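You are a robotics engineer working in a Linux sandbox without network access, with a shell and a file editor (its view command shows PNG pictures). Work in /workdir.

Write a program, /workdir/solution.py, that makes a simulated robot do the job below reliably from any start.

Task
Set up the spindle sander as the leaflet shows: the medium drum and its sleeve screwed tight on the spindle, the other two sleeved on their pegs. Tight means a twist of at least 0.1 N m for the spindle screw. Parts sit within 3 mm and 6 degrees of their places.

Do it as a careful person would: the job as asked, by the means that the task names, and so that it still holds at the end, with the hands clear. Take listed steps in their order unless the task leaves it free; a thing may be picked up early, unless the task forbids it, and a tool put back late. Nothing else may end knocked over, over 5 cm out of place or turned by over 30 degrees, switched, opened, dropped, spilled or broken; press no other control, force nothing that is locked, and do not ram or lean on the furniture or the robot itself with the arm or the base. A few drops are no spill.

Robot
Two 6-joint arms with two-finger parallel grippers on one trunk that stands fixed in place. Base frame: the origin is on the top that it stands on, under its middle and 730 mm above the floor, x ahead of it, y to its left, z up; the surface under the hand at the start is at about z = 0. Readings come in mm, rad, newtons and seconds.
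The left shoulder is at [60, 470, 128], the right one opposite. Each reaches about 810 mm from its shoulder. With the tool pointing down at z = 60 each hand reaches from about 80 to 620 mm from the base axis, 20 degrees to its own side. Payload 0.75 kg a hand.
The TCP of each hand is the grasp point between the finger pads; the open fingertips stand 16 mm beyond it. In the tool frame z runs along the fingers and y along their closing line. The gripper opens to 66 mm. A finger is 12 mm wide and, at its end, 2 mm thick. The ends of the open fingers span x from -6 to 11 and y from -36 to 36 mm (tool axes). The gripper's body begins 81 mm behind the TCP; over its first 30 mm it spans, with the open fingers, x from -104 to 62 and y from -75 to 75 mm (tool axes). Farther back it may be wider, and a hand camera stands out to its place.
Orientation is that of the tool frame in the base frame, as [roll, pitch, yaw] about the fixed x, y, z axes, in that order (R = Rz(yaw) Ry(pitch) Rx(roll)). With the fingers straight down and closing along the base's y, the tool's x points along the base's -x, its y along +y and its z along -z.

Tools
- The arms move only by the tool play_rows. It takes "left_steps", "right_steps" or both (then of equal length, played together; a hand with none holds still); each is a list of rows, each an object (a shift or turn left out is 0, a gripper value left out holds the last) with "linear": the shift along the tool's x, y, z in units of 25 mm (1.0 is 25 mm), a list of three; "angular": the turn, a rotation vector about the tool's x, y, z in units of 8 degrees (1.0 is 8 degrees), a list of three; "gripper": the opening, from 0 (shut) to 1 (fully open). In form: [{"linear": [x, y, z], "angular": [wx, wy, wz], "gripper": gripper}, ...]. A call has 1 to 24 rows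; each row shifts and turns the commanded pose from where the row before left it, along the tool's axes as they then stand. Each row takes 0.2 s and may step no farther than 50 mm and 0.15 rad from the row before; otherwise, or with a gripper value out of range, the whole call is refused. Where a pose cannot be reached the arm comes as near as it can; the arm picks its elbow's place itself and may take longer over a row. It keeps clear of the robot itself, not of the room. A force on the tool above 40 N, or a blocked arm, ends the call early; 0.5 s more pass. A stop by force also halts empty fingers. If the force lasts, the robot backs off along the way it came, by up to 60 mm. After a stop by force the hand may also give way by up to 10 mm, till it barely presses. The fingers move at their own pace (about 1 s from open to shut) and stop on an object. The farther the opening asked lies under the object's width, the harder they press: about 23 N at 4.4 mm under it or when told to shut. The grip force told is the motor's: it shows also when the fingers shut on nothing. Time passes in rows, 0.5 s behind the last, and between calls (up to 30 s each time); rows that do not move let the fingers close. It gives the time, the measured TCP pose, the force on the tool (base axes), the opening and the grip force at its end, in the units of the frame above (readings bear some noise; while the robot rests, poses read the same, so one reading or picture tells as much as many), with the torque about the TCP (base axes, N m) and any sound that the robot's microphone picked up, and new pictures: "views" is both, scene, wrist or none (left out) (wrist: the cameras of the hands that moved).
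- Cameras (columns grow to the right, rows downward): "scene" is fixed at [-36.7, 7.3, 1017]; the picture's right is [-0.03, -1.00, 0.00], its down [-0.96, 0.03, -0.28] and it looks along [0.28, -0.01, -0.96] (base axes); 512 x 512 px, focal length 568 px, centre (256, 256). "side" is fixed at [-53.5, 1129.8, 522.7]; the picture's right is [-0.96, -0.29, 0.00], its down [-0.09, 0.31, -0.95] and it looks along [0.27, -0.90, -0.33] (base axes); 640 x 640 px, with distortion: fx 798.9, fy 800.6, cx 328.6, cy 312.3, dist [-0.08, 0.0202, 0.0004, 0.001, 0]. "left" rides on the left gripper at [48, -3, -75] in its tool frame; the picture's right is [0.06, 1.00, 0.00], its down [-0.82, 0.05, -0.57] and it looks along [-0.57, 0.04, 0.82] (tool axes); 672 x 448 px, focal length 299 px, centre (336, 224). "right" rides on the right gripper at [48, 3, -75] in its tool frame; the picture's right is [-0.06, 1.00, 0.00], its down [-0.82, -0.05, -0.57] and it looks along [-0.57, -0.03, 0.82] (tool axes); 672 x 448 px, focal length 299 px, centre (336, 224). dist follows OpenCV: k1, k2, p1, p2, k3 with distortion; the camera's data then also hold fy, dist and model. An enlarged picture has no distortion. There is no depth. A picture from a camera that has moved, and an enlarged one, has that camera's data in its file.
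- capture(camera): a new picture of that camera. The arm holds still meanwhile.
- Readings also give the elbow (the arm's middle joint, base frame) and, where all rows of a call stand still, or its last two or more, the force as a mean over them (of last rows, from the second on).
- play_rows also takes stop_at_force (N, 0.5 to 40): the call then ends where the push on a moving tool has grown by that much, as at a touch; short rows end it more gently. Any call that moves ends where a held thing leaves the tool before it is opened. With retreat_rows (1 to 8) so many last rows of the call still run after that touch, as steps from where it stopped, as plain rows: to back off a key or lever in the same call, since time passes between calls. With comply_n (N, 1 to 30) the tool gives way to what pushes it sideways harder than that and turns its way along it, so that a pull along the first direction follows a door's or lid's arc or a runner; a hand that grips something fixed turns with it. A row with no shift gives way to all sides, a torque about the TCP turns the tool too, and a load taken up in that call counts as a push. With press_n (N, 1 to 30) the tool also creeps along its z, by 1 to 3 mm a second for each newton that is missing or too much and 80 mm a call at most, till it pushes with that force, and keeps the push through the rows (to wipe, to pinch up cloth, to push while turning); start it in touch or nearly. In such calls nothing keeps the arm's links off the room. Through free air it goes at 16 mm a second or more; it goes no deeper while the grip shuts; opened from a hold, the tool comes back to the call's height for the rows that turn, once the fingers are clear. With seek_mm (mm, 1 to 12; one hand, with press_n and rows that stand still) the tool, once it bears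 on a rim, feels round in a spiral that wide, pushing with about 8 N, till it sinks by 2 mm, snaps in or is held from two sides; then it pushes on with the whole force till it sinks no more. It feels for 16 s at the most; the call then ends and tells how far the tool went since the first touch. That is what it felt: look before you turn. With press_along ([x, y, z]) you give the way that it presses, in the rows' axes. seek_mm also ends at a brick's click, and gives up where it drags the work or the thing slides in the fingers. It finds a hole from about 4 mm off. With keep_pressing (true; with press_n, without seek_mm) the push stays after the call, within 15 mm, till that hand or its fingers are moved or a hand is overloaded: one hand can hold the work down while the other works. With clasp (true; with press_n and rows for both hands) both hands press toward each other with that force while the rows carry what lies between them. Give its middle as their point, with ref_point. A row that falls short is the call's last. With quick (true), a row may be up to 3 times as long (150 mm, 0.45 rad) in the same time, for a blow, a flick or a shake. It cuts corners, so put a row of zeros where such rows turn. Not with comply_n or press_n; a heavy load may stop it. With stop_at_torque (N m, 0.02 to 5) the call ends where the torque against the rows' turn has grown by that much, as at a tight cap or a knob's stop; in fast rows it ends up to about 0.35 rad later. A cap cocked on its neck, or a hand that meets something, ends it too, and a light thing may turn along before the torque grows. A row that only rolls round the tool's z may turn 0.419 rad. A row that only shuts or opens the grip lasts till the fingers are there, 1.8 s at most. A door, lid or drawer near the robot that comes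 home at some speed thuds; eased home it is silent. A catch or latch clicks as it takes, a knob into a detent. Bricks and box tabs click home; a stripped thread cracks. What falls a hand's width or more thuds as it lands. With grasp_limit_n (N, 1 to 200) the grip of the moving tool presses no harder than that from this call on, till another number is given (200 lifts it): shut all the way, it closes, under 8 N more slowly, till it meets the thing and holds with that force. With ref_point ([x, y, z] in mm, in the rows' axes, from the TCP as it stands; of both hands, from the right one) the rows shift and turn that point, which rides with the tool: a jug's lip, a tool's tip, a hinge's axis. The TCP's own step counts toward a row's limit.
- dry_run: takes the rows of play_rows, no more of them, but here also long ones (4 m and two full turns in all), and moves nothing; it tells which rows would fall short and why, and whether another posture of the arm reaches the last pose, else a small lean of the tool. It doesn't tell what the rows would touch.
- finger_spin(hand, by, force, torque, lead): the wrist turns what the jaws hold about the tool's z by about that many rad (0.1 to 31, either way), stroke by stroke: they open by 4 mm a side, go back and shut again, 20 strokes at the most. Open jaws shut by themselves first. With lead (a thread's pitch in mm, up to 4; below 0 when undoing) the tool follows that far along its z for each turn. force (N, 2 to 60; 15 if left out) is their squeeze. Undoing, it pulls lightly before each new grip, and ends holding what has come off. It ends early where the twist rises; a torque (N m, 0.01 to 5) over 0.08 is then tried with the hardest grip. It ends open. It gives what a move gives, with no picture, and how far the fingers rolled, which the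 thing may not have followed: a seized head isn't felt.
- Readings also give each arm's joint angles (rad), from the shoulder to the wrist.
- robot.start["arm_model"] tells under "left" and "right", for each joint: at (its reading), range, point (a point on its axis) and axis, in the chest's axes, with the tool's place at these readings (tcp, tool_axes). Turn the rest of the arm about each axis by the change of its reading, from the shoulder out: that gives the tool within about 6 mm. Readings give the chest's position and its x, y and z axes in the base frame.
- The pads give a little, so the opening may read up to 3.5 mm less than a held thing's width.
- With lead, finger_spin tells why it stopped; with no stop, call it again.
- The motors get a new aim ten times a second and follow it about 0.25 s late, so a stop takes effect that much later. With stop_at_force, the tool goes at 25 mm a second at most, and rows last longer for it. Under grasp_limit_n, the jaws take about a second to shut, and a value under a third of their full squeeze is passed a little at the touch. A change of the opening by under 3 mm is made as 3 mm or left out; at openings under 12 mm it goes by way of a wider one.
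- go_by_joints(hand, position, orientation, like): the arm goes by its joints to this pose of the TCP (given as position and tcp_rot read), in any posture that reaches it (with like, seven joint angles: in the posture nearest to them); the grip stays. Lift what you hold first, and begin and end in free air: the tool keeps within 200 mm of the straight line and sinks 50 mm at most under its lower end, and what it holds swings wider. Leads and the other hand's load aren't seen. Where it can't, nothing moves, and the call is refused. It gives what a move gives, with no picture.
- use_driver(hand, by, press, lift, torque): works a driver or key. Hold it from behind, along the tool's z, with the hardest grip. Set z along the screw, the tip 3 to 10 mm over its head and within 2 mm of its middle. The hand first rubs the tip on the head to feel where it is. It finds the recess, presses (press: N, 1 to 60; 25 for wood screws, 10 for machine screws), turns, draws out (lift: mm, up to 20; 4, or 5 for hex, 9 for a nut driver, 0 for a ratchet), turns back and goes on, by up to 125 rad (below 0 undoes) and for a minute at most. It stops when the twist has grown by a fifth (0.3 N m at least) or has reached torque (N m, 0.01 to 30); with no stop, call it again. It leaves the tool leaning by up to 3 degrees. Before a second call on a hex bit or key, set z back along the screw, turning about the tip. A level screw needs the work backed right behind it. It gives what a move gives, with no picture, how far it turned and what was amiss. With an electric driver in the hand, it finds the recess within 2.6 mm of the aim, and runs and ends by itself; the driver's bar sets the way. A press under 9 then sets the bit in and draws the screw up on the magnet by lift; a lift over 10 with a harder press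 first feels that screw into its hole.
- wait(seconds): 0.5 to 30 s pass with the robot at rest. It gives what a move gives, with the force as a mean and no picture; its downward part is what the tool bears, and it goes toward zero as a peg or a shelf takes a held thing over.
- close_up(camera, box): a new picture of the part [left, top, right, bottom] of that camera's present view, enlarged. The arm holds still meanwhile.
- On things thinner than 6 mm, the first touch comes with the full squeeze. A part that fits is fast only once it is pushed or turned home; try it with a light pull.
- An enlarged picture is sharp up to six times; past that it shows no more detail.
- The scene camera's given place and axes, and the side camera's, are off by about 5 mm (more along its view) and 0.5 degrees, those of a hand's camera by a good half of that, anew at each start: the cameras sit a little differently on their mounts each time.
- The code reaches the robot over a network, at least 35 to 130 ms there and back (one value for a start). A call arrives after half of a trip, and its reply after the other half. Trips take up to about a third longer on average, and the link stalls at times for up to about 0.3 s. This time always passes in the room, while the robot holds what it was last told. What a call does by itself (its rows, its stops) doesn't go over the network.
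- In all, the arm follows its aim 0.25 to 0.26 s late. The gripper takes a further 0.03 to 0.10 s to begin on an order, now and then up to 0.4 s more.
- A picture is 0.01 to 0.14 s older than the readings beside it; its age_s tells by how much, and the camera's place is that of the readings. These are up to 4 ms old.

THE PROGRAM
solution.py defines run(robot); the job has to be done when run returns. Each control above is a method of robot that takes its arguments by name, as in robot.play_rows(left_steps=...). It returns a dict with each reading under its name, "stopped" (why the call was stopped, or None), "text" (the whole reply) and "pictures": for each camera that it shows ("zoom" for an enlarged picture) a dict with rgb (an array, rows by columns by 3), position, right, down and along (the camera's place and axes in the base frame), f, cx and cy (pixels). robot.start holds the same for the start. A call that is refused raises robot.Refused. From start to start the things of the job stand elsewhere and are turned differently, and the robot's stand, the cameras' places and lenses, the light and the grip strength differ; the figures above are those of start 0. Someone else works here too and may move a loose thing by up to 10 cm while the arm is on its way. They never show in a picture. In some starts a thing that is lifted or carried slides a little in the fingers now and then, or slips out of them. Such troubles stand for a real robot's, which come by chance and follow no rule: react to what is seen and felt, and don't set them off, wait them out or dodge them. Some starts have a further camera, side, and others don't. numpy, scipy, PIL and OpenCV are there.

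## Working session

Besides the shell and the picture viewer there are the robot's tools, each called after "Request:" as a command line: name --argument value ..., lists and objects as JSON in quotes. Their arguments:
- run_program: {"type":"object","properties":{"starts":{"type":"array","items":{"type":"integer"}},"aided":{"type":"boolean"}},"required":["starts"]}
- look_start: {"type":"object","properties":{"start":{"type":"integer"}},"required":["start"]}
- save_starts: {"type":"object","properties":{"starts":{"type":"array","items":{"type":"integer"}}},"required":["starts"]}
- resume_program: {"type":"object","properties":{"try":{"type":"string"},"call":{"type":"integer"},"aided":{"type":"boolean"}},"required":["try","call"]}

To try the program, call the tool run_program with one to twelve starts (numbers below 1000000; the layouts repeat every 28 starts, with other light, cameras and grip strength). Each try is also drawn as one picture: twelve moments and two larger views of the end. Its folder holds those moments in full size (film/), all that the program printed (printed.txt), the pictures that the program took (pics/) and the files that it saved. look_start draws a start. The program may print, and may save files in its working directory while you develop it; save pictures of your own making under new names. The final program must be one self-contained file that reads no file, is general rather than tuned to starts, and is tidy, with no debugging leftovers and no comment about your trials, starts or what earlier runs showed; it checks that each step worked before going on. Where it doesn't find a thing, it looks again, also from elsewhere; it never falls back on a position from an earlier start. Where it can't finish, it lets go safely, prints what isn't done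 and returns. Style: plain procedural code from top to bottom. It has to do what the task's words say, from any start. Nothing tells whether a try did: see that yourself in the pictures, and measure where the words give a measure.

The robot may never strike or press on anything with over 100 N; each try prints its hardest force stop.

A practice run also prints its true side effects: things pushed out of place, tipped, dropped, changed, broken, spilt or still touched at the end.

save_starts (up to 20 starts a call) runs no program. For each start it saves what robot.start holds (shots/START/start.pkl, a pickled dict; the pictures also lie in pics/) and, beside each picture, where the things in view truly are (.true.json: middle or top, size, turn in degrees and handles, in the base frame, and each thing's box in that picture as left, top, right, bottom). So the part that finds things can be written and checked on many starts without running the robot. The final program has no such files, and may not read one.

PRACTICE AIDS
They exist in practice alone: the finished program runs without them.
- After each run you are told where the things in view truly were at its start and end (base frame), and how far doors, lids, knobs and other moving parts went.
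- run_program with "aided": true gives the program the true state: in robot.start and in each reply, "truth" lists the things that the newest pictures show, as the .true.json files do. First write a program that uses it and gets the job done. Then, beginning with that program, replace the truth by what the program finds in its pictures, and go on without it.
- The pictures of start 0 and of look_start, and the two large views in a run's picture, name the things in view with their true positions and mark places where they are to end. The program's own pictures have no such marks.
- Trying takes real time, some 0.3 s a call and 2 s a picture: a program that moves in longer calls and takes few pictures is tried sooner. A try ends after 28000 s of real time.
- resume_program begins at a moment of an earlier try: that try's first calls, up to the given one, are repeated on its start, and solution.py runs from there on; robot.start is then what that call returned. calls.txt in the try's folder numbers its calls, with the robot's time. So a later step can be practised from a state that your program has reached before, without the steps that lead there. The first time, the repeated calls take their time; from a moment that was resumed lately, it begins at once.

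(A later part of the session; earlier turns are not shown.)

```bash
cd /workdir; cat src/g_survey.py src/j_driver.py
```

```text
# ---------------------------------------------------------------- mapping the bench with the scene camera

def bench_picture(robot, whole):
    """The work area in one sharp picture, joined from enlarged tiles of the scene camera's view."""
    side, back = len(whole.free), invert(whole.view)
    area = project(whole, carry(back, corners_of(slab(frame(origin=BENCH_MIDDLE), WORK_HALF, 0, 90))))
    low, high = np.clip(area.min(0), 0, side), np.clip(area.max(0), 0, side)
    counts = np.ceil((high - low) / (TILE * whole.f / carry(back, BENCH_MIDDLE)[2]) - 0.2).astype(int)
    step = int(min(np.ceil(((high - low) / counts).max()), side // counts.max()))
    origin = np.clip(np.round((low + high - step * counts) / 2), 0, side - step * counts).astype(int)
    hull, tiles = cv2.convexHull(area.astype(np.float32)), {}
    for column, row in np.ndindex(*counts):
        corner = origin + step * np.array([column, row])
        if cv2.pointPolygonTest(hull, (corner + step / 2).tolist(), True) > -0.4 * step:
            reply = robot.close_up(camera='scene', box=np.r_[corner, corner + step].tolist())
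            tiles[column, row] = reply['pictures']['zoom']
    (column, row), first = next(iter(tiles.items()))
    size = len(first['rgb'])
    rgb, taken = np.zeros((counts[1] * size, counts[0] * size, 3), np.uint8), np.zeros(counts[::-1], bool)
    for (i, j), tile in tiles.items():
        rgb[j * size:(j + 1) * size, i * size:(i + 1) * size], taken[j, i] = tile['rgb'], True
    pic = as_picture(dict(first, rgb=rgb, cx=first['cx'] + column * size, cy=first['cy'] + row * size))
    pic.free &= cv2.erode(np.kron(taken, np.ones((size, size), np.uint8)), np.ones((9, 9), np.uint8)) > 0
    return pic


def from_above(pic, middle, half, grain):
    """A picture as taken from the same place looking straight down: half mm round a point, grain mm a pixel."""
    eye, axes = pic.view[:3, 3], np.array([[0, -1, 0], [-1, 0, 0], [0, 0, -1.0]])
    size = (2 * np.broadcast_to(half, 2)[::-1] / grain).astype(int)
    f, centre = (eye[2] - middle[2]) / grain, (size - 1) / 2 - ((middle - eye) @ axes)[:2] / grain
    rays = np.dstack([(np.stack(np.meshgrid(*map(np.arange, size)), -1) - centre) / f, np.ones(size[::-1])])
    pixels = np.clip(project(pic, rays @ axes.T @ pic.view[:3, :3]), -9, 9999).astype(np.float32)
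    coarser = grain * pic.f / np.linalg.norm(middle - eye)
    image = sample(cv2.GaussianBlur(pic.image, (0, 0), 0.45 * coarser) if coarser > 1.6 else pic.image, pixels)
    free = cv2.erode(cv2.remap(pic.free.view(np.uint8), pixels, None, cv2.INTER_NEAREST), np.ones((5, 5)), borderValue=0)
    view = Record(image=image, f=f, centre=centre, view=frame(axes, eye), free=free > 0, held=None, maps=None)
    view.rgb = np.clip(image, 0, 255).astype(np.uint8)  #DBG
    return view


def silhouette(pic, points):
    """Which pixels the hull of these points covers."""
    mask = np.zeros(pic.free.shape, np.uint8)
    pixels = np.clip(project(pic, carry(invert(pic.view), points)), -9999, 9999)
    return cv2.fillConvexPoly(mask, cv2.convexHull(pixels.round().astype(np.int32)), 1) > 0


def corners_of(solid, margin=0):
    """Points whose hull is a box or cylinder, grown by a margin."""
    pose, half, is_round = solid
    plan = circle_edges([0, 0, 0], 1, 20)[:, :2] if is_round else [(-1, -1), (-1, 1), (1, -1), (1, 1)]
    return carry(pose, np.array([(x, y, z) for x, y in plan for z in (-1, 1)]) * (half + margin))


def tints(pic, grain):
    """Brightness, redness and yellowness of each pixel against its surroundings, as logarithms."""
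    logs = np.log(pic.image + 3) @ np.float32([[1 / 3, 1, 0], [1 / 3, -1, 1], [1 / 3, 0, -1]])
    weight = pic.free.astype(np.float32)
    for _ in range(2):
        around = [cv2.blur(cv2.blur(layer, (int(90 / grain),) * 2), (int(90 / grain),) * 2)
                  for layer in (logs * weight[..., None], weight)]
        found = logs - around[0] / (around[1][..., None] + 1e-4)
        weight = pic.free / (1 + np.square(found / np.float32([0.3, 0.1, 0.1])).sum(2) ** 2)
    return found


def peaks(pic, strength, spread, count):
    """Directions from the camera to the highest points of a map, smoothed over so many pixels."""
    smooth = cv2.GaussianBlur(strength * pic.free, (0, 0), spread)
    tops = (smooth == cv2.dilate(smooth, np.ones((2 * int(spread) + 3,) * 2))) & (smooth > 0.1 * smooth.max())
    pixels = np.argwhere(tops)[np.argsort(-smooth[tops])[:count], ::-1]
    return np.c_[(pixels - pic.centre) / pic.f, np.ones(len(pixels))] @ pic.view[:3, :3].T


def at_level(pic, ray, level):
    return pic.view[:3, 3] + ray * (level - pic.view[2, 3]) / ray[2]


def match(pic, guesses, outline, reach, doubt):
    """The pose in the base frame that fits best, starting from the guesses, and its share of the outline."""
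    pose = slide_outline(pic, [invert(pic.view) @ guess for guess in guesses], outline, reach)
    pose, share, _ = fit_outline(pic, pose, outline, doubt)
    return pic.view @ pose, share


def spot_sander(cell, pic):
    """The sander's pose, searched all over a picture, or None."""
    def outline(eye):
        return sander_edges(eye, cell.fitted)

    top, square = from_above(pic, BENCH_MIDDLE + SANDER_LEVEL * UP, WORK_HALF, 4), rectangle_edges(0, [82.5, 82.5], 8)
    found = [(None, 0.55)]
    for x, y in np.ndindex(2, 5):
        guesses = [invert(top.view) @ frame(about_z(a * DEG), (230 + 200 * x, 200 * y - 400, SANDER_LEVEL))
                   for a in range(0, 90, 5)]
        place = (top.view @ slide_outline(top, guesses, lambda eye: square, 28))[:3, 3]
        guesses = [frame(about_z(a * DEG), place) for a in range(0, 360, 4)]
        found.append(match(from_above(pic, place, 230, 1.6), guesses, outline, 8, [9, 9, 12, 0.04, 0.04, 0.05]))
    pose = max(found, key=lambda choice: choice[1])[0]
    log('sander', np.sort([s for _, s in found])[::-1][:3])  #DBG
    if pose is None:
        return None
    pose = match(from_above(pic, pose[:3, 3], 230, 0.7), [pose], outline, 2, [4, 4, 10, 0.04, 0.04, 0.02])[0]
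    return frame(pose[:3, :3], at_level(pic, pose[:3, 3] - pic.view[:3, 3], SANDER_LEVEL))


def spot_board(cell, pic):
    """The poses of the board and of the leaflet behind it. The leaflet's is None if it does not show."""
    top = from_above(pic, BENCH_MIDDLE + BOARD_TOP * UP, np.add(WORK_HALF, 60), 2)
    mask_solids(top, sander_solids(cell))
    guesses = [frame(about_z(a * DEG), BENCH_MIDDLE + BOARD_TOP * UP) for a in np.arange(-12, 12.1, 0.75)]
    board, share = match(top, guesses, board_edges, 80, [9, 9, 9, 0.006, 0.006, 0.02])
    log('board', round(share, 2))  #DBG
    if share < 0.45:
        return None, None
    board = frame(about_z(np.arctan2(board[1, 0], board[0, 0])), at_level(pic, board[:3, 3] - pic.view[:3, 3], BOARD_TOP))
    guesses = [board @ frame(about_z(a * DEG), (LEAFLET_FOOT, y, -BOARD_TOP))
               for a in range(-10, 11) for y in range(-240, 241, 40)]
    leaflet, share = match(top, guesses, leaflet_edges, 16, [9, 9, 4, 0.006, 0.02, 0.02])
    log('leaflet', round(share, 2))  #DBG
    return board, leaflet if share > 0.5 else None


def mask_solids(pic, solids, margin=3):
    for solid in solids:
        corners = corners_of(solid, margin)
        pic.free &= ~silhouette(pic, np.minimum(corners, [np.inf, np.inf, min(pic.view[2, 3] - 20, 280)]))


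def floor_under(cell, name, place):
    """The level of what a part would rest on at a place."""
    x, y, _ = carry(invert(cell.board), place)
    if name in STANDS and name != 'screw' and np.hypot(*np.subtract((x, y), STANDS[name][:2])) < 20:
        return BOARD_TOP + STANDS[name][2]
    return BOARD_TOP * (abs(x) < BOARD_HALF[0] and abs(y) < BOARD_HALF[1])


def resting(name, place, floor, heading=0.0, tilt=0.0):
    """A part's pose with its middle over a place, its axis tilted toward a heading, touching the floor."""
    axes = about_z(heading) @ about_y(tilt)
    pose = frame(axes, place - axes[:, 2] * PARTS[name].h / 2)
    return shifted(pose, (floor - foot_level(name, pose)) * UP)


def stances(cell, pic, name, ray):
    """The ways in which a part could rest on a line of sight, in groups of like ones."""
    part, place = PARTS[name], at_level(pic, ray, BOARD_TOP + 5)
    floor = floor_under(cell, name, place)
    if name == 'screw':
        groups = [[(floor, heading, SCREW_TILT) for heading in HEADINGS]]
    elif part.h > 30:
        groups = [[(floor, 0, 0)], [(floor, heading, np.pi / 2) for heading in np.arange(0, 180, 10) * DEG]]
    else:
        groups = [[(floor, 0, 0)]]
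        local = carry(invert(cell.board), place)[:2]
        for axis in np.flatnonzero(np.abs(np.abs(local) - BOARD_HALF) < part.r):
            outward = cell.board[:2, axis] * np.sign(local[axis])
            groups.append([(0, np.arctan2(outward[1], outward[0]), tilt * DEG) for tilt in (20, 30, 40, 50)])
    levels = [[resting(name, np.zeros(3), *stance) for stance in group] for group in groups]
    return [[shifted(pose, at_level(pic, ray, middle_of(name, pose)[2]) * [1, 1, 0]) for pose in group]
            for group in levels]


def colour_fit(pic, likeness, name, pose):
    """How much more of its colour there is on a part's outline than just outside it."""
    part = PARTS[name]
    pieces = [(SHANK_RADIUS, 0, SHANK_LENGTH), (part.r, SHANK_LENGTH, part.h)] if name == 'screw' else [(part.r, 0, part.h)]
    inner, whole, outer = (np.any([silhouette(pic, corners_of(cylinder(pose, *piece), margin)) for piece in pieces], 0)
                           for margin in (0, 1.5, 6))
    inner &= ~np.all([silhouette(pic, corners_of(cylinder(pose, part.bore, z, z))) for z in (0, part.h)], 0)
    return (likeness[inner & pic.free].sum() / (inner.sum() + 1)
            - likeness[outer & ~whole & pic.free].sum() / ((outer & ~whole).sum() + 1))


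def spot_parts(cell, pic, names, least=0.18):
    """The poses of those of the named parts that a picture shows with at least that score."""
    top = from_above(pic, BENCH_MIDDLE + 30 * UP, WORK_HALF, 1.2)
    fixed = sander_solids(cell) + fixed_solids(cell)
    fixed.append(cylinder(cell.board @ frame(origin=(*STANDS['screw'][:2], 0)), STAND_RADIUS, 0, STANDS['screw'][2]))
    mask_solids(top, fixed)
    for arm in cell.arms:
        if tool_now(arm)[2, 3] < pic.view[2, 3] - 300:
            top.free &= ~silhouette(top, carry(tool_now(arm), 1.1 * hand_shape(FULL_OPENING)[:, :3]))
    tint, choices = tints(top, 1.2), []
    for name in names:
        part = PARTS[name]
        usual, spread = np.float32(COLOURS[part.colour])
        likeness = np.exp(-0.5 * np.square((tint - usual) / spread).sum(2))
        for ray in peaks(top, likeness, 0.6 * part.r + 1, 12 if name == 'screw' else 6):
            near = from_above(pic, at_level(top, ray, 30), part.h / 2 + part.r + 35, 0.35 if name == 'screw' else 0.6)
            mask_solids(near, fixed)
            for guesses in stances(cell, top, name, ray):
                doubt = [5, 5, 1, 0.002, 0.002, 0.002] if guesses[0][2, 2] > 0.99 else [1, 5, 5, 0.1, 0.02, 0.002]
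                pose, share = match(near, guesses, lambda eye: part_edges(name, eye), 24, doubt)
                misses = sum(np.linalg.norm(middle_of(name, pose) - place) < 20 for place in cell.misses[name])
                choices.append((0.7 ** misses * share * max(colour_fit(top, likeness, name, pose), 0) ** 0.5, name, pose))
                DBG.more[id(pose)] = share, colour_fit(top, likeness, name, pose)  #DBG
    found = {}
    DBG.choices, DBG.top = choices, top  #DBG
    for score, name, pose in sorted(choices, key=lambda choice: -choice[0]):
        apart = [np.linalg.norm(middle_of(name, pose) - middle_of(other, known)) > PARTS[other].r
                 for other, known in found.items()]
        if score > least and name not in found and all(apart):
            found[name] = pose
    return found


def loose_names(cell):
    return [name for name in PARTS if name not in cell.fitted and all(arm.held != name for arm in cell.arms)]


def survey(cell):
    """Parks the arms and maps the bench anew. Returns whether the sander and the board are known."""
    for arm in cell.arms:
        park(cell, arm)
    pic = bench_picture(cell.robot, cell.camera)
    savepic(pic, 'bench%d.pkl' % DBG.t)  #DBG
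    pic.view = shifted(pic.view, cell.scene_shift)
    sander, marks = spot_sander(cell, pic), [[0, 0, 0], [PLATE_END, 0, 0]]
    if sander is not None and (not cell.mapped or np.abs(carry(sander - cell.sander, marks)[:, :2]).max() > 10):
        log('sander at', sander[:3, 3], sander[:2, 2] / DEG)  #DBG
        cell.sander = sander
        if not cell.mapped:
            board, cell.leaflet = spot_board(cell, pic)
            if board is None:
                return False
            cell.board, cell.stand, cell.mapped = board, stand_on(board), True
        cell.sander = shifted(sander, -sander_gap(cell.board, sander) * UP)
    if cell.mapped:
        cell.parts = spot_parts(cell, pic, loose_names(cell))
        log('survey', DBG.t, *['%s %s' % (n, np.r_[middle_of(n, p), p[2, 2] * 100].round()) for n, p in cell.parts.items()])  #DBG
    return cell.mapped


# ---------------------------------------------------------------- tightening the screw

def fit_driver(pic, guess, lowest, reach):
    """The driver's pose in the camera's frame, searched within reach pixels, or None."""
    middle = DRIVER.grip * UP

    def outline(eye):
        return driver_edges(eye + middle, lowest) - np.r_[middle, 0, 0, 0]

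    guess = guess @ frame(origin=middle)
    scales = 1 + np.linspace(-1, 1, 5) * reach / 400
    starts = [guess] + [slide_outline(pic, variants(guess @ nudge([0, 0, z, 0, tilt, 0]), np.zeros(3), scales),
                                      outline, reach, False) for z in (-10, 0, 10) for tilt in (-0.07, 0, 0.07)]
    pose, share, _ = max((fit_outline(pic, start, outline, [3, 3, 3, 0.03, 0.04, 0.04], (8, 6, 4, 3, 2), False)
                          for start in starts), key=lambda found: found[1])
    log('  driver', show('driver', pic, [(pose, outline, False)]), round(share, 2), (invert(guess) @ pose)[:3, 3], turn_vector((invert(guess) @ pose)[:3, :3]) / DEG)  #DBG
    return pose @ frame(origin=-middle) if share > 0.65 else None


def measure_driver(arm, lowest=0):
    """Measures how the driver sits in the fingers. Returns whether it was seen there."""
    pic = snap(arm)
    for reach in (10, 60):
        pose = fit_driver(pic, invert(arm.mount) @ arm.grasp, lowest, reach)
        if pose is not None:
            arm.grasp = arm.mount @ pose
            return holding(arm, 'driver')
    return False


def look_past_driver(arm, place, radius):
    pic = snap(arm, carry(invert(tool_now(arm) @ arm.mount), place), radius)
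    pic.held = 'driver', invert(arm.mount) @ arm.grasp
    return pic


def find_head(arm, expected, reach):
    """The pose of the screw head's top, searched within reach mm by way of the disc under it, or None."""
    screw, disc = PARTS['screw'], PARTS['clamp disc']

    def disc_outline(eye):
        edges = part_edges('clamp disc', eye)
        return edges[np.hypot(edges[:, 0], edges[:, 1]) > disc.r - 2]

    def head_outline(eye):
        return screw_edges(eye + screw.h * UP, False) - np.r_[screw.h * UP, 0, 0, 0]

    pic = look_past_driver(arm, carry(expected, -8 * UP), disc.r + 4 + reach)
    guess = invert(pic.view) @ expected @ frame(origin=-(disc.h + 7) * UP)
    starts = [slide_outline(pic, [pose], disc_outline, int((reach + 2) * pic.f / guess[2, 3]))
              for pose in variants(guess, np.zeros(3), (0.97, 0.985, 1, 1.015, 1.03))]
    below, share, _ = max((fit_outline(pic, start, disc_outline, [3, 3, 4, 0.003, 0.003, 0.001]) for start in starts),
                          key=lambda found: found[1])
    head, head_share, _ = max((fit_outline(pic, below @ frame(origin=(disc.h + height) * UP), head_outline,
                                           [0.3, 0.3, 2, 0.002, 0.002, 0.001], (4, 3, 2)) for height in (4, 6, 8, 10)),
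                              key=lambda found: found[1])
    log('  head', show('head', pic, [(head, head_outline, True), (below, disc_outline, True), (pic.held[1], driver_edges, False)]), round(share, 2), round(head_share, 2), (invert(below) @ head)[:3, 3], (invert(expected) @ pic.view @ head)[:3, 3])  #DBG
    return pic.view @ head if share > 0.4 and head_share > 0.5 else None


def find_socket(arm, expected, reach):
    """The pose of the mouth of the driver's hole in its block, searched within reach mm, or None."""
    def outline(eye):
        return np.vstack([rectangle_edges([0, 0, 0], BLOCK_HALF[::-1], 4), circle_edges([0, 0, 0], SOCKET_RADIUS, 60)])

    pic = look_past_driver(arm, expected[:3, 3], 50 + reach)
    guess = invert(pic.view) @ expected
    turns = [(0, 0, a * DEG) for a in (-6, -3, 0, 3, 6)]
    guess = slide_outline(pic, variants(guess, np.zeros(3), (1,), turns), outline, int((reach + 2) * pic.f / guess[2, 3]))
    pose, share, _ = fit_outline(pic, guess, outline, [3, 3, 3, 0.003, 0.003, 0.04])
    log('  socket', show('socket', pic, [(pose, outline, True), (pic.held[1], driver_edges, False)]), round(share, 2), (invert(expected) @ pic.view @ pose)[:3, 3])  #DBG
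    return pic.view @ pose if share > 0.45 else None


def aim_driver(cell, arm, find, target, leeway):
    """Brings the driver's tip just over a target. Returns the target's pose as last seen, or None."""
    solids, shape, axis = solids_of(cell, arm), hand_shape(2 * DRIVER.r), target[:3, 2]
    headings = HEADINGS if find is find_head else [0]
    tools = [target @ frame(about_z(heading)) @ invert(arm.grasp) for heading in headings]
    tool = min(tools, key=lambda tool: pose_cost(solids, arm.hand, tool, (-15, 15, 45), shape))
    if not travel(cell, arm, shifted(tool, 45 * axis)):
        return None
    for height, gain, reach in [(28, 0.9, 16), (14, 0.8, 5)] + [(5, 0.6, 2)] * 10:
        come_down(arm, tool_for(arm, shifted(target, height * axis)), gain)
        target = find(arm, target, reach) if measure_driver(arm) else None
        if target is None:
            return None
        over = invert(target) @ tool_now(arm) @ arm.grasp
        log(' tip', over[:3, 3], over[:2, 2] / DEG, arm.force)  #DBG
        if height < 10 and np.hypot(*over[:2, 3]) < leeway:
            return target
        leeway += 0.05
    return None


def take_driver(cell, arm):
    """Takes the driver by its sides, so that the camera sees its tip. Returns whether the hand holds it, lifted."""
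    grasp = grasp_pose('driver', DRIVER_LEAN)
    travel(cell, arm, cell.stand @ frame(origin=(120, 0, 20)) @ grasp, FULL_OPENING)
    for back, reach in ((120, 120), (80, 30), (52, 12)):
        come_down(arm, cell.stand @ frame(origin=(back, 0, 0)) @ grasp, 0.9)
        pic = snap(arm)
        pose = fit_driver(pic, invert(pic.view) @ cell.stand, SOCKET_DEPTH, reach)
        if pose is None:
            return False
        driver = pic.view @ pose
        cell.stand = frame(swing(driver[:3, 2], UP) @ driver[:3, :3], driver[:3, 3])
    go_straight(arm, driver @ frame(origin=(8, 0, 0)) @ grasp, 8)
    go_straight(arm, shifted(driver @ grasp, 0.7 * miss_of(arm, tool_aimed(arm), DRIVER.pad)), 4)
    log('  at driver', miss_of(arm, driver @ grasp, DRIVER.pad) @ driver[:3, :3], arm.force)  #DBG
    set_opening(arm, 0, grasp_limit_n=DRIVER.squeeze)
    arm.grasp = invert(tool_now(arm)) @ driver
    if not measure_driver(arm, SOCKET_DEPTH):
        leave_driver(cell, arm)
        return False
    arm.held = 'driver'
    return rise(arm, SOCKET_DEPTH + 36, step=8) and measure_driver(arm)


def leave_driver(cell, arm):
    set_opening(arm, FULL_OPENING)
    arm.held = None
    go_straight(arm, shifted(tool_aimed(arm), 80 * cell.stand[:3, 0] + 10 * UP), 10)


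def drive_screw(cell, arm):
    """Presses the driver on the screw, which makes it run. Returns whether its clutch let go on the seated screw."""
    seated = seat_pose(cell.sander, 'screw') @ frame(origin=PARTS['screw'].h * UP)
    head = aim_driver(cell, arm, find_head, seated @ frame(origin=4 * UP), 0.7)
    if head is None:
        return False
    axis, clicked = head[:3, 2], False
    sink(arm, tool_for(arm, shifted(head, -2 * axis)), arm.grasp[:3, 3], axis)
    for spell in range(6):
        take_readings(arm, arm.robot.play_rows(**{arm.hand + '_steps': [{}] * 20}, press_n=DRIVER_PRESS + spell // 3 * 2,
                                               press_along=(-arm.grasp[:3, 2]).tolist()))
        tip = carry(invert(head) @ tool_now(arm), arm.grasp[:3, 3])
        log(' press', tip, arm.force, DBG.reply[arm.hand + '_torque'], arm.heard, DBG.t)  #DBG
        clicked = 'click' in arm.heard
        if clicked or arm.stopped or tip[2] < -22 or np.hypot(*tip[:2]) > 25:
            break
    for step in range(12):
        if carry(invert(head) @ tool_now(arm), arm.grasp[:3, 3])[2] < 22:
            go_straight(arm, shifted(tool_aimed(arm), 15 * axis), 8)
    settle(arm)
    log(' settled', (arm.q - arm.aim) / DEG, DBG.t)  #DBG
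    return clicked


def return_driver(cell, arm):
    """Sets the driver back into its block. Returns whether it stands there."""
    mouth = aim_driver(cell, arm, find_socket, cell.stand @ frame(origin=SOCKET_DEPTH * UP), 1.0)
    if mouth is None:
        return False
    cell.stand, tip = mouth @ frame(origin=-SOCKET_DEPTH * UP), arm.grasp[:3, 3]
    if sink(arm, tool_for(arm, shifted(mouth, -12 * UP)), tip) < 6:
        go_straight(arm, tool_for(arm, shifted(cell.stand, 6 * UP)), 5, stop_at_force=20)
        sink(arm, tool_for(arm, cell.stand), tip)
    log(' returned', carry(invert(cell.stand) @ tool_now(arm), tip), arm.force)  #DBG
    if measure_driver(arm, SOCKET_DEPTH) and carry(invert(cell.stand) @ tool_now(arm), arm.grasp[:3, 3])[2] < 15:
        leave_driver(cell, arm)
        return True
    rise(arm, SOCKET_DEPTH + 20)
    return False


def tighten(cell):
    """Tightens the screw with the driver and puts that back. Returns whether both worked."""
    other, arm = cell.arms
    park(cell, other)
    if not any(take_driver(cell, arm) for attempt in range(3) if not arm.held):
        return False
    tight = any(drive_screw(cell, arm) for attempt in range(4) if holding(arm, 'driver'))
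    return any(return_driver(cell, arm) for attempt in range(4) if holding(arm, 'driver')) and tight
```

```bash
cd /workdir; ./lg runs/035_start62 | sed -n '/===== large drum/,$p' | cut -c1-190 | head -90
```

```text
===== large drum 0 790.5
plan large drum 5.7 right 30 790.5 
travel right 3 3 0.9 [40. 78.]
 part large drum 146 1 [423.32 -86.99 48.82] [-2.19 -0.35 1.57] [-0. 0. 1.]
 shifts {'large drum': 3}
 part large drum 147 1 [424.94 -87.05 48.72] [-0.58 -0.4 1.47] [-0.01 0. 1.]
 part large drum 148 1 [424.61 -86.61 48.77] [-0.32 0.44 0.05] [-0.01 0. 1.]
 pick miss [0.54 -0.56 -0.]
 sink -2.5 2.1 [1.1 0.6 0.9]
 sink -1.5 1.4 [0.4 0.4 2.]
 sink -0.5 0.5 [0.6 0.3 0.6]
 at grasp [-0.59 -0.19 -0.52] [0.6 0.3 0.6] 811.4
 width -0.9 5.9
 held large drum 149 0.91 [0.9 -0.05 -0.92] [-0.02 -0.32 0.] y -0.04
travel right 0 0 1.5 [103. 40.]
 changed 0.92 10.9
 held large drum 150 0.62 [-4.82 -0.07 0.31] [-0.88 2.44 -0.] y 0.77
 sander 151 1.0 13 [0.41 0.06 3.14] [0.1 -0.05 0.1]
travel right 0 0 4.1 [29. 189.]
sander [0.94 0.55 0.52]
survey 841.8 small sleeve [297. -269. 47. 100.] small drum [225. -178. 47. 100.] large sleeve [337. -341. 47. 100.]
 held large drum 152 0.88 [0.23 0.13 0.11] [0.8 1.71 -0.] y 0.1
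travel right 0 0 4.7 [188. 40.]
 sander 153 0.0 0 [0. -0. -0.] [-0. 0. 0.]
travel right 0 0 11.8 [57. 188.]
sander [0.94 0.55 0.51]
survey 877.0 small sleeve [297. -269. 47. 100.] small drum [225. -178. 47. 100.] large sleeve [337. -341. 47. 100.]
 held large drum 154 0.92 [0.05 0.02 -0.02] [0.08 0.1 -0.] y 0.04
travel right 0 0 5.5 [187. 40.]
 sander 155 0.0 0 [0. -0. 0.] [-0. -0. 0.]
travel right 0 0 14.1 [64. 187.]
STOP 912.0 right stopped in row 5 (right hand): the held thing left the tool; the commanded pose is now the measured one
sander [0.94 0.55 0.53]
survey 912.0 small sleeve [297. -269. 47. 100.] small drum [225. -178. 47. 100.] large sleeve [337. -341. 47. 100.]
===== large drum 1 912.0
travel right 0 0 134.2 [152. 188.]
sander [0.94 0.55 0.52]
survey 917.5 small sleeve [297. -269. 47. 100.] large drum [200. -534. 26. 2.] small drum [225. -178. 47. 100.] large sleeve [337. -341. 47. 100.]
plan large drum 8.5 right 60 917.5 [0. 0. 1. 363.86 37.34 12.]
travel right 0 0 42.8 [188. 68.]
STOP 927.0 right stopped in row 16 (right hand): the force on the tool passed its limit at 40 N (the readings are from after the stop); the commanded pose is now the measured one
 part large drum 156 1 [198.61 -531.62 25.02] [-0.11 0.2 0.08] [-0.5 0.87 -0.]
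 shifts {'large drum': 3}
STOP 929.3 right stopped in row 5 (right hand): the force on the tool passed its limit at 40 N (the readings are from after the stop); the commanded pose is now the measured one
 part large drum 157 1 [198.12 -531.55 24.71] [-1.52 2.43 -1.66] [0.5 -0.87 -0.]
STOP 931.0 right stopped in row 5 (right hand): the force on the tool passed its limit at 40 N (the readings are from after the stop); the commanded pose is now the measured one
 part large drum 158 1 [198.24 -531.64 24.58] [0.12 -0.09 -0.12] [0.5 -0.87 -0.]
 pick miss [-19.57 -36.56 -68.59]
STOP 933.5 right stopped in row 5 (right hand): the force on the tool passed its limit at 57 N (the readings are from after the stop); the commanded pose is now the measured one
 pick miss [-20.07 -37.77 -58.66]
STOP 934.8 right stopped in row 4 (right hand): the force on the tool passed its limit at 45 N (the readings are from after the stop); the commanded pose is now the measured one
 pick miss [-20.57 -36.65 -57.93]
STOP 936.4 right stopped in row 4 (right hand): the force on the tool passed its limit at 62 N (the readings are from after the stop); the commanded pose is now the measured one
 pick miss [-21.9 -36.12 -50.32]
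STOP 937.7 right stopped in row 4 (right hand): the force on the tool passed its limit at 60 N (the readings are from after the stop); the commanded pose is now the measured one
 pick miss [-22.17 -36.84 -48.67]
STOP 939.2 right stopped in row 4 (right hand): the force on the tool passed its limit at 56 N (the readings are from after the stop); the commanded pose is now the measured one
 pick miss [-22.22 -36.82 -47.82]
STOP 940.6 right stopped in row 5 (right hand): the force on the tool passed its limit at 55 N (the readings are from after the stop); the commanded pose is now the measured one
STOP 943.4 right stopped in row 11 (right hand): the force on the tool passed its limit at 40 N (the readings are from after the stop); the commanded pose is now the measured one
 at grasp [-19.97 -38.17 -64.29] [0.3 -1. -1.1] 943.4
===== large drum 2 947.3
plan large drum 8.5 right 60 947.3 [0. 0. 1. 363.86 37.34 12.]
travel right 0 0 42.8 [115. 68.]
STOP 950.5 right stopped in row 5 (right hand): the force on the tool passed its limit at 40 N (the readings are from after the stop); the commanded pose is now the measured one
 part large drum 159 1 [198.47 -531.76 24.82] [-0.04 0.17 -0.26] [-0.5 0.86 -0.]
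 shifts {'large drum': 0}
STOP 952.7 right stopped in row 5 (right hand): the force on the tool passed its limit at 40 N (the readings are from after the stop); the commanded pose is now the measured one
 part large drum 160 1 [198.33 -532.28 24.87] [-0.28 -0.66 -0.15] [0.5 -0.86 0.]
STOP 954.3 right stopped in row 5 (right hand): the force on the tool passed its limit at 40 N (the readings are from after the stop); the commanded pose is now the measured one
 part large drum 161 1 [198.32 -531.65 24.78] [-0.01 0.63 -0.09] [0.5 -0.86 0.]
 pick miss [-24.11 -34.92 -71.21]
STOP 956.7 right stopped in row 4 (right hand): the force on the tool passed its limit at 46 N (the readings are from after the stop); the commanded pose is now the measured one
 pick miss [-23.89 -35.45 -60.68]
STOP 958.1 right stopped in row 5 (right hand): the force on the tool passed its limit at 44 N (the readings are from after the stop); the commanded pose is now the measured one
 pick miss [-24.27 -34.3 -58.39]
STOP 959.4 right stopped in row 4 (right hand): the force on the tool passed its limit at 60 N (the readings are from after the stop); the commanded pose is now the measured one
 pick miss [-24.34 -33.79 -53.63]
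STOP 960.7 right stopped in row 4 (right hand): the force on the tool passed its limit at 56 N (the readings are from after the stop); the commanded pose is now the measured one
 pick miss [-24.23 -34.52 -51.35]
STOP 962.0 right stopped in row 4 (right hand): the force on the tool passed its limit at 46 N (the readings are from after the stop); the commanded pose is now the measured one
 pick miss [-23.88 -34.67 -50.18]
STOP 963.4 right stopped in row 4 (right hand): the force on the tool passed its limit at 48 N (the readings are from after the stop); the commanded pose is now the measured one
STOP 966.2 right stopped in row 12 (right hand): the force on the tool passed its limit at 43 N (the readings are from after the stop); the commanded pose is now the measured one
 at grasp [-17.52 -38.02 -61.33] [0.3 4.4 2.3] 966.2
===== large drum 3 970.1
plan large drum 8.5 right 60 970.1 [0. 0. 1. 363.86 37.34 12.]
travel right 0 0 42.8 [113. 68.]
STOP 973.4 right stopped in row 5 (right hand): the force on the tool passed its limit at 40 N (the readings are from after the stop); the commanded pose is now the measured one
 part large drum 162 1 [198.01 -531.93 24.65] [0.08 0.23 -0.31] [-0.5 0.86 -0.]
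```

```bash
cd /workdir; cat dev/dbg.py dev/xh.py; cat m.py; head -30 runs/035_start62/log.txt | cut -c1-250
```

```text
def overlay(pic, items, scale=1):
    im = cv2.resize(np.clip(255 * (pic.rgb / 255.) ** 0.75, 0, 255).astype(np.uint8), None, fx=scale, fy=scale, interpolation=cv2.INTER_CUBIC)
    for k, (pose, outline, held) in enumerate(items):
        e = visible_edges(pic, pose, outline, held)
        for u in project(pic, carry(pose, e[:, :3])):
            cv2.circle(im, (int(((u[0] + .5) * scale - .5) * 16), int(((u[1] + .5) * scale - .5) * 16)), 14, [(0, 255, 255), (255, 0, 255), (0, 255, 0)][k % 3], -1, cv2.LINE_AA, 4)
    return im


DBG = Record(n=0, verbose=False, keep=True, more={})
import builtins


def log(*a):
    with open('log.txt', 'a') as f: builtins.print(*a, file=f)

np.set_printoptions(precision=2, suppress=True, linewidth=170)


def savepic(pic, f):
    import pickle
    pickle.dump(('bench', Record(f=pic.f, centre=pic.centre, view=pic.view, held=None, png=cv2.imencode('.png', pic.rgb)[1], free=np.packbits(pic.free)), []), open(f, 'wb'))


def show(tag, pic, items):
    DBG.n += 1
    cv2.imwrite('d%03d_%s.jpg' % (DBG.n, tag.replace(' ', '_')), overlay(pic, items)[..., ::-1], [cv2.IMWRITE_JPEG_QUALITY, 90])
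    if items and DBG.keep:
        import pickle
        pickle.dump((tag, Record(f=pic.f, centre=pic.centre, view=pic.view, held=pic.held, png=cv2.imencode('.png', pic.rgb)[1], free=np.packbits(pic.free)), [i[0] for i in items]), open('d%03d.pkl' % DBG.n, 'wb'))
    return DBG.n
import pickle
class Counter:
    def __init__(s, r): s.r = r; s.n = 0; s.start = r.start; s.Refused = r.Refused
    def __getattr__(s, k):
        def f(**kw):
            s.n += 1; return getattr(s.r, k)(**kw)
        return f
def dump(cell, name):
    global new_arm
    pickle.dump((cell.robot.n, Record(**{**vars(cell), 'robot': None, 'arms': [Record(**{**vars(a), 'robot': None}) for a in cell.arms]})), open(name.replace(' ', '_') + '.pkl', 'wb'))
    log('dump', name, 'call', cell.robot.n)
def load(robot, f):
    robot.n, cell = pickle.load(open(f, 'rb')); cell.robot = robot
    for a in cell.arms: a.robot = robot
    return cell
def dev_start(cell, steps):
    robot = Counter(cell.robot); DBG.t = robot.start['t']; DBG.reply = robot.start
    cell.robot = robot
    for a in cell.arms: a.robot = robot
    if RESUME:
        cell = load(robot, RESUME); last = RESUME.split('/')[-1][:-4].replace('_', ' ')
        steps = steps[steps.index(last) + 1:] if last in steps else steps
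    return cell, steps
import sys,cv2,numpy as np
# usage: m.py ncols size files...
n=int(sys.argv[1]); w=int(sys.argv[2]); fs=sys.argv[3:]
ims=[cv2.imread(f) for f in fs]
ims=[cv2.resize(i,(w,int(round(w*i.shape[0]/i.shape[1]))),interpolation=cv2.INTER_AREA if w<i.shape[1] else cv2.INTER_CUBIC) for i in ims]
for i,f in zip(ims,fs): cv2.putText(i,f.split('/')[-1][:-4],(3,14),0,0.5,(0,255,0),1)
rows=[]
for r in range(0,len(ims),n):
    g=ims[r:r+n]; h=max(i.shape[0] for i in g)
    g=[np.pad(i,((0,h-i.shape[0]),(0,0),(0,0))) for i in g]
    row=np.hstack(g); row=np.pad(row,((0,0),(0,n*w-row.shape[1]),(0,0))); rows.append(row)
cv2.imwrite('/workdir/v/m.png',np.vstack(rows))
travel left 0 0 51.3 [ 67. 277.]
travel right 0 0 60.0 [ 84. 209.]
sander [0.93 0.55 0.44]
sander at [167.4   21.42  82.  ] [-5.31 -0.07]
board 0.93
leaflet 1.0
survey 12.6 medium sleeve [440.  45.  47. 100.] large drum [427. -87.  47. 100.] medium drum [431. 151.  47. 100.] throat ring [354. 273.  26. 100.] small sleeve [ 299. -269.   47.  100.] small drum [ 227. -179.   47.  100.] clamp disc [ 179. -246.  
travel right 0 0 15.6 [192.  41.]
  sander 1 0.92 152 [-5.03  9.7  -3.93] [ 0.95 -0.47  0.9 ]
travel right 0 0 17.5 [42. 88.]
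  sander 2 0.97 151 [-2.87 -3.59  0.95] [ 0.12  0.11 -0.22]
travel right 0 0 65.0 [ 88. 118.]
  sander 3 0.86 132 [-2.18  0.26  0.17] [ 0.18 -1.16 -0.37]
travel right 0 0 32.6 [119.  58.]
  sander 4 1.0 184 [ 0.64 -0.86  1.36] [-0.02  0.26  0.26]
travel right 0 0 28.7 [58. 65.]
  sander 5 0.95 148 [-0.23 -2.17 -0.7 ] [-0.4   0.32 -0.66]
  calib [ 0.    0.    0.    0.    0.    0.    0.    0.    0.   -0.04 -0.81  0.85 -0.21 -0.5   0.91 -0.11  0.28  0.01] [166.58  25.45  79.76] [-6.24 -1.19] worst [2.38 0.76 3.31 1.58 1.16]
travel right 0 0 45.0 [ 64. 192.]
travel left 0 0 40.6 [277.  66.]
  sander 6 0.84 164 [  3.71 -17.84  -0.05] [-2.52 -1.41  0.93]
travel left 0 0 46.8 [ 70. 141.]
  sander 7 0.8 133 [-6.95  1.01  1.59] [-0.16 -1.43  0.13]
travel left 0 0 116.7 [141. 145.]
  sander 8 0.99 188 [ 0.13  0.01 -1.59] [-0.08  0.61 -0.09]
travel left 0 0 39.7 [147.  65.]
  sander 9 1.0 173 [ 1.74 -0.03  1.12] [-0.25  0.46 -0.1 ]
travel left 0 0 31.8 [64. 60.]
  sander 10 0.98 209 [1.54 1.1  0.96] [-0.3  0.1  0.1]
  calib [-0.92 -0.21  0.02  0.85  2.35 -1.58 -0.18  0.16  0.01  0.12 -0.59  0.6  -0.4   0.28  0.86 -0.07  0.34  0.01] [165.4   21.71  78.66] [-6.25 -0.41] worst [2.5  0.78 3.03 1.83 1.24 1.28 6.11 1.46 0.81 1.44]
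```

```bash
cd /workdir; d=runs/035_start62; python3 m.py 3 520 $d/d149_held.jpg $d/d150_held.jpg $d/d151_sander.jpg $d/d153_sander.jpg $d/d156_part.jpg $d/d157_part.jpg; ls $d/film $d/*.png; cat $d/printed.txt | tail
```

```text
runs/035_start62/film.png

runs/035_start62/film:
00_0s.png
01_50s.png
02_98s.png
03_130s.png
04_183s.png
05_263s.png
06_368s.png
07_512s.png
08_714s.png
09_842s.png
10_985s.png
11_1132s.png
Not done: large drum, small drum, large sleeve, small sleeve
```

View /workdir/v/m.png

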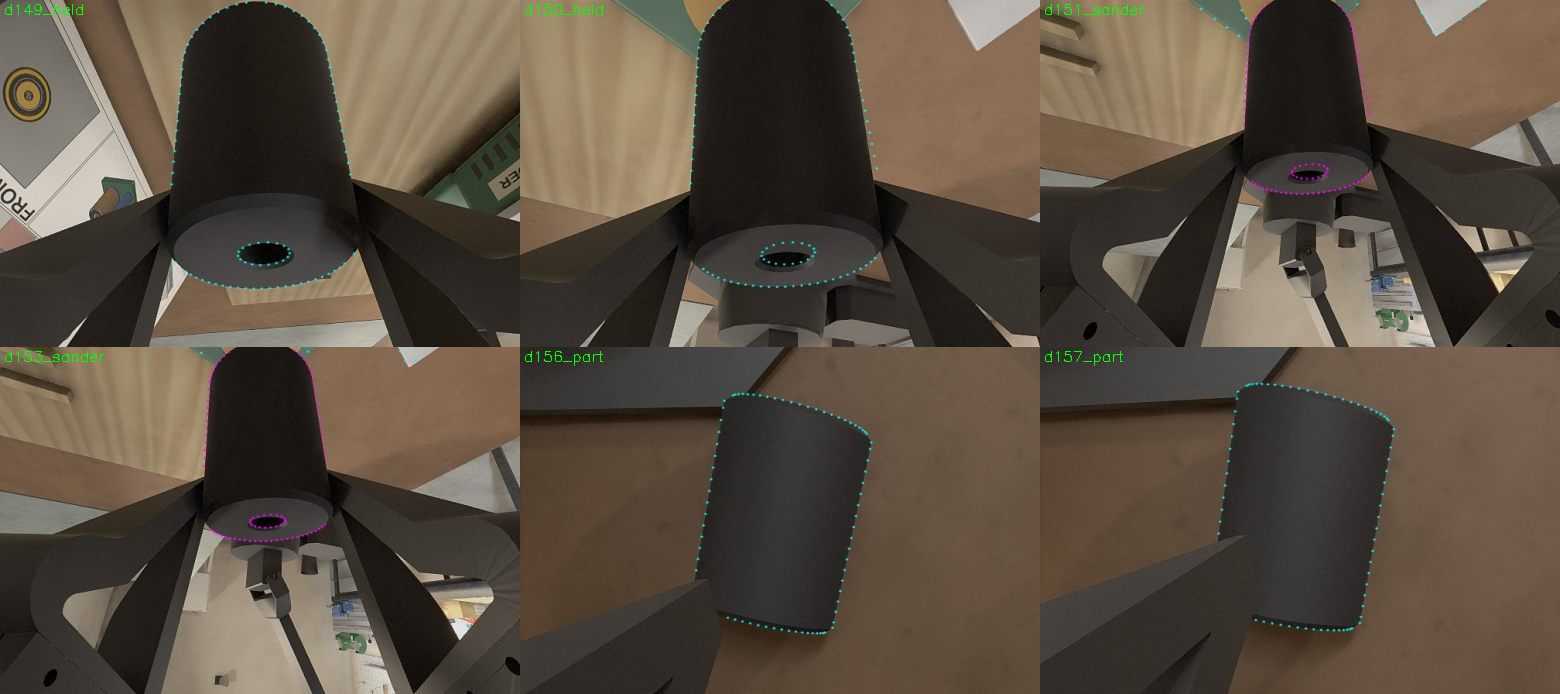

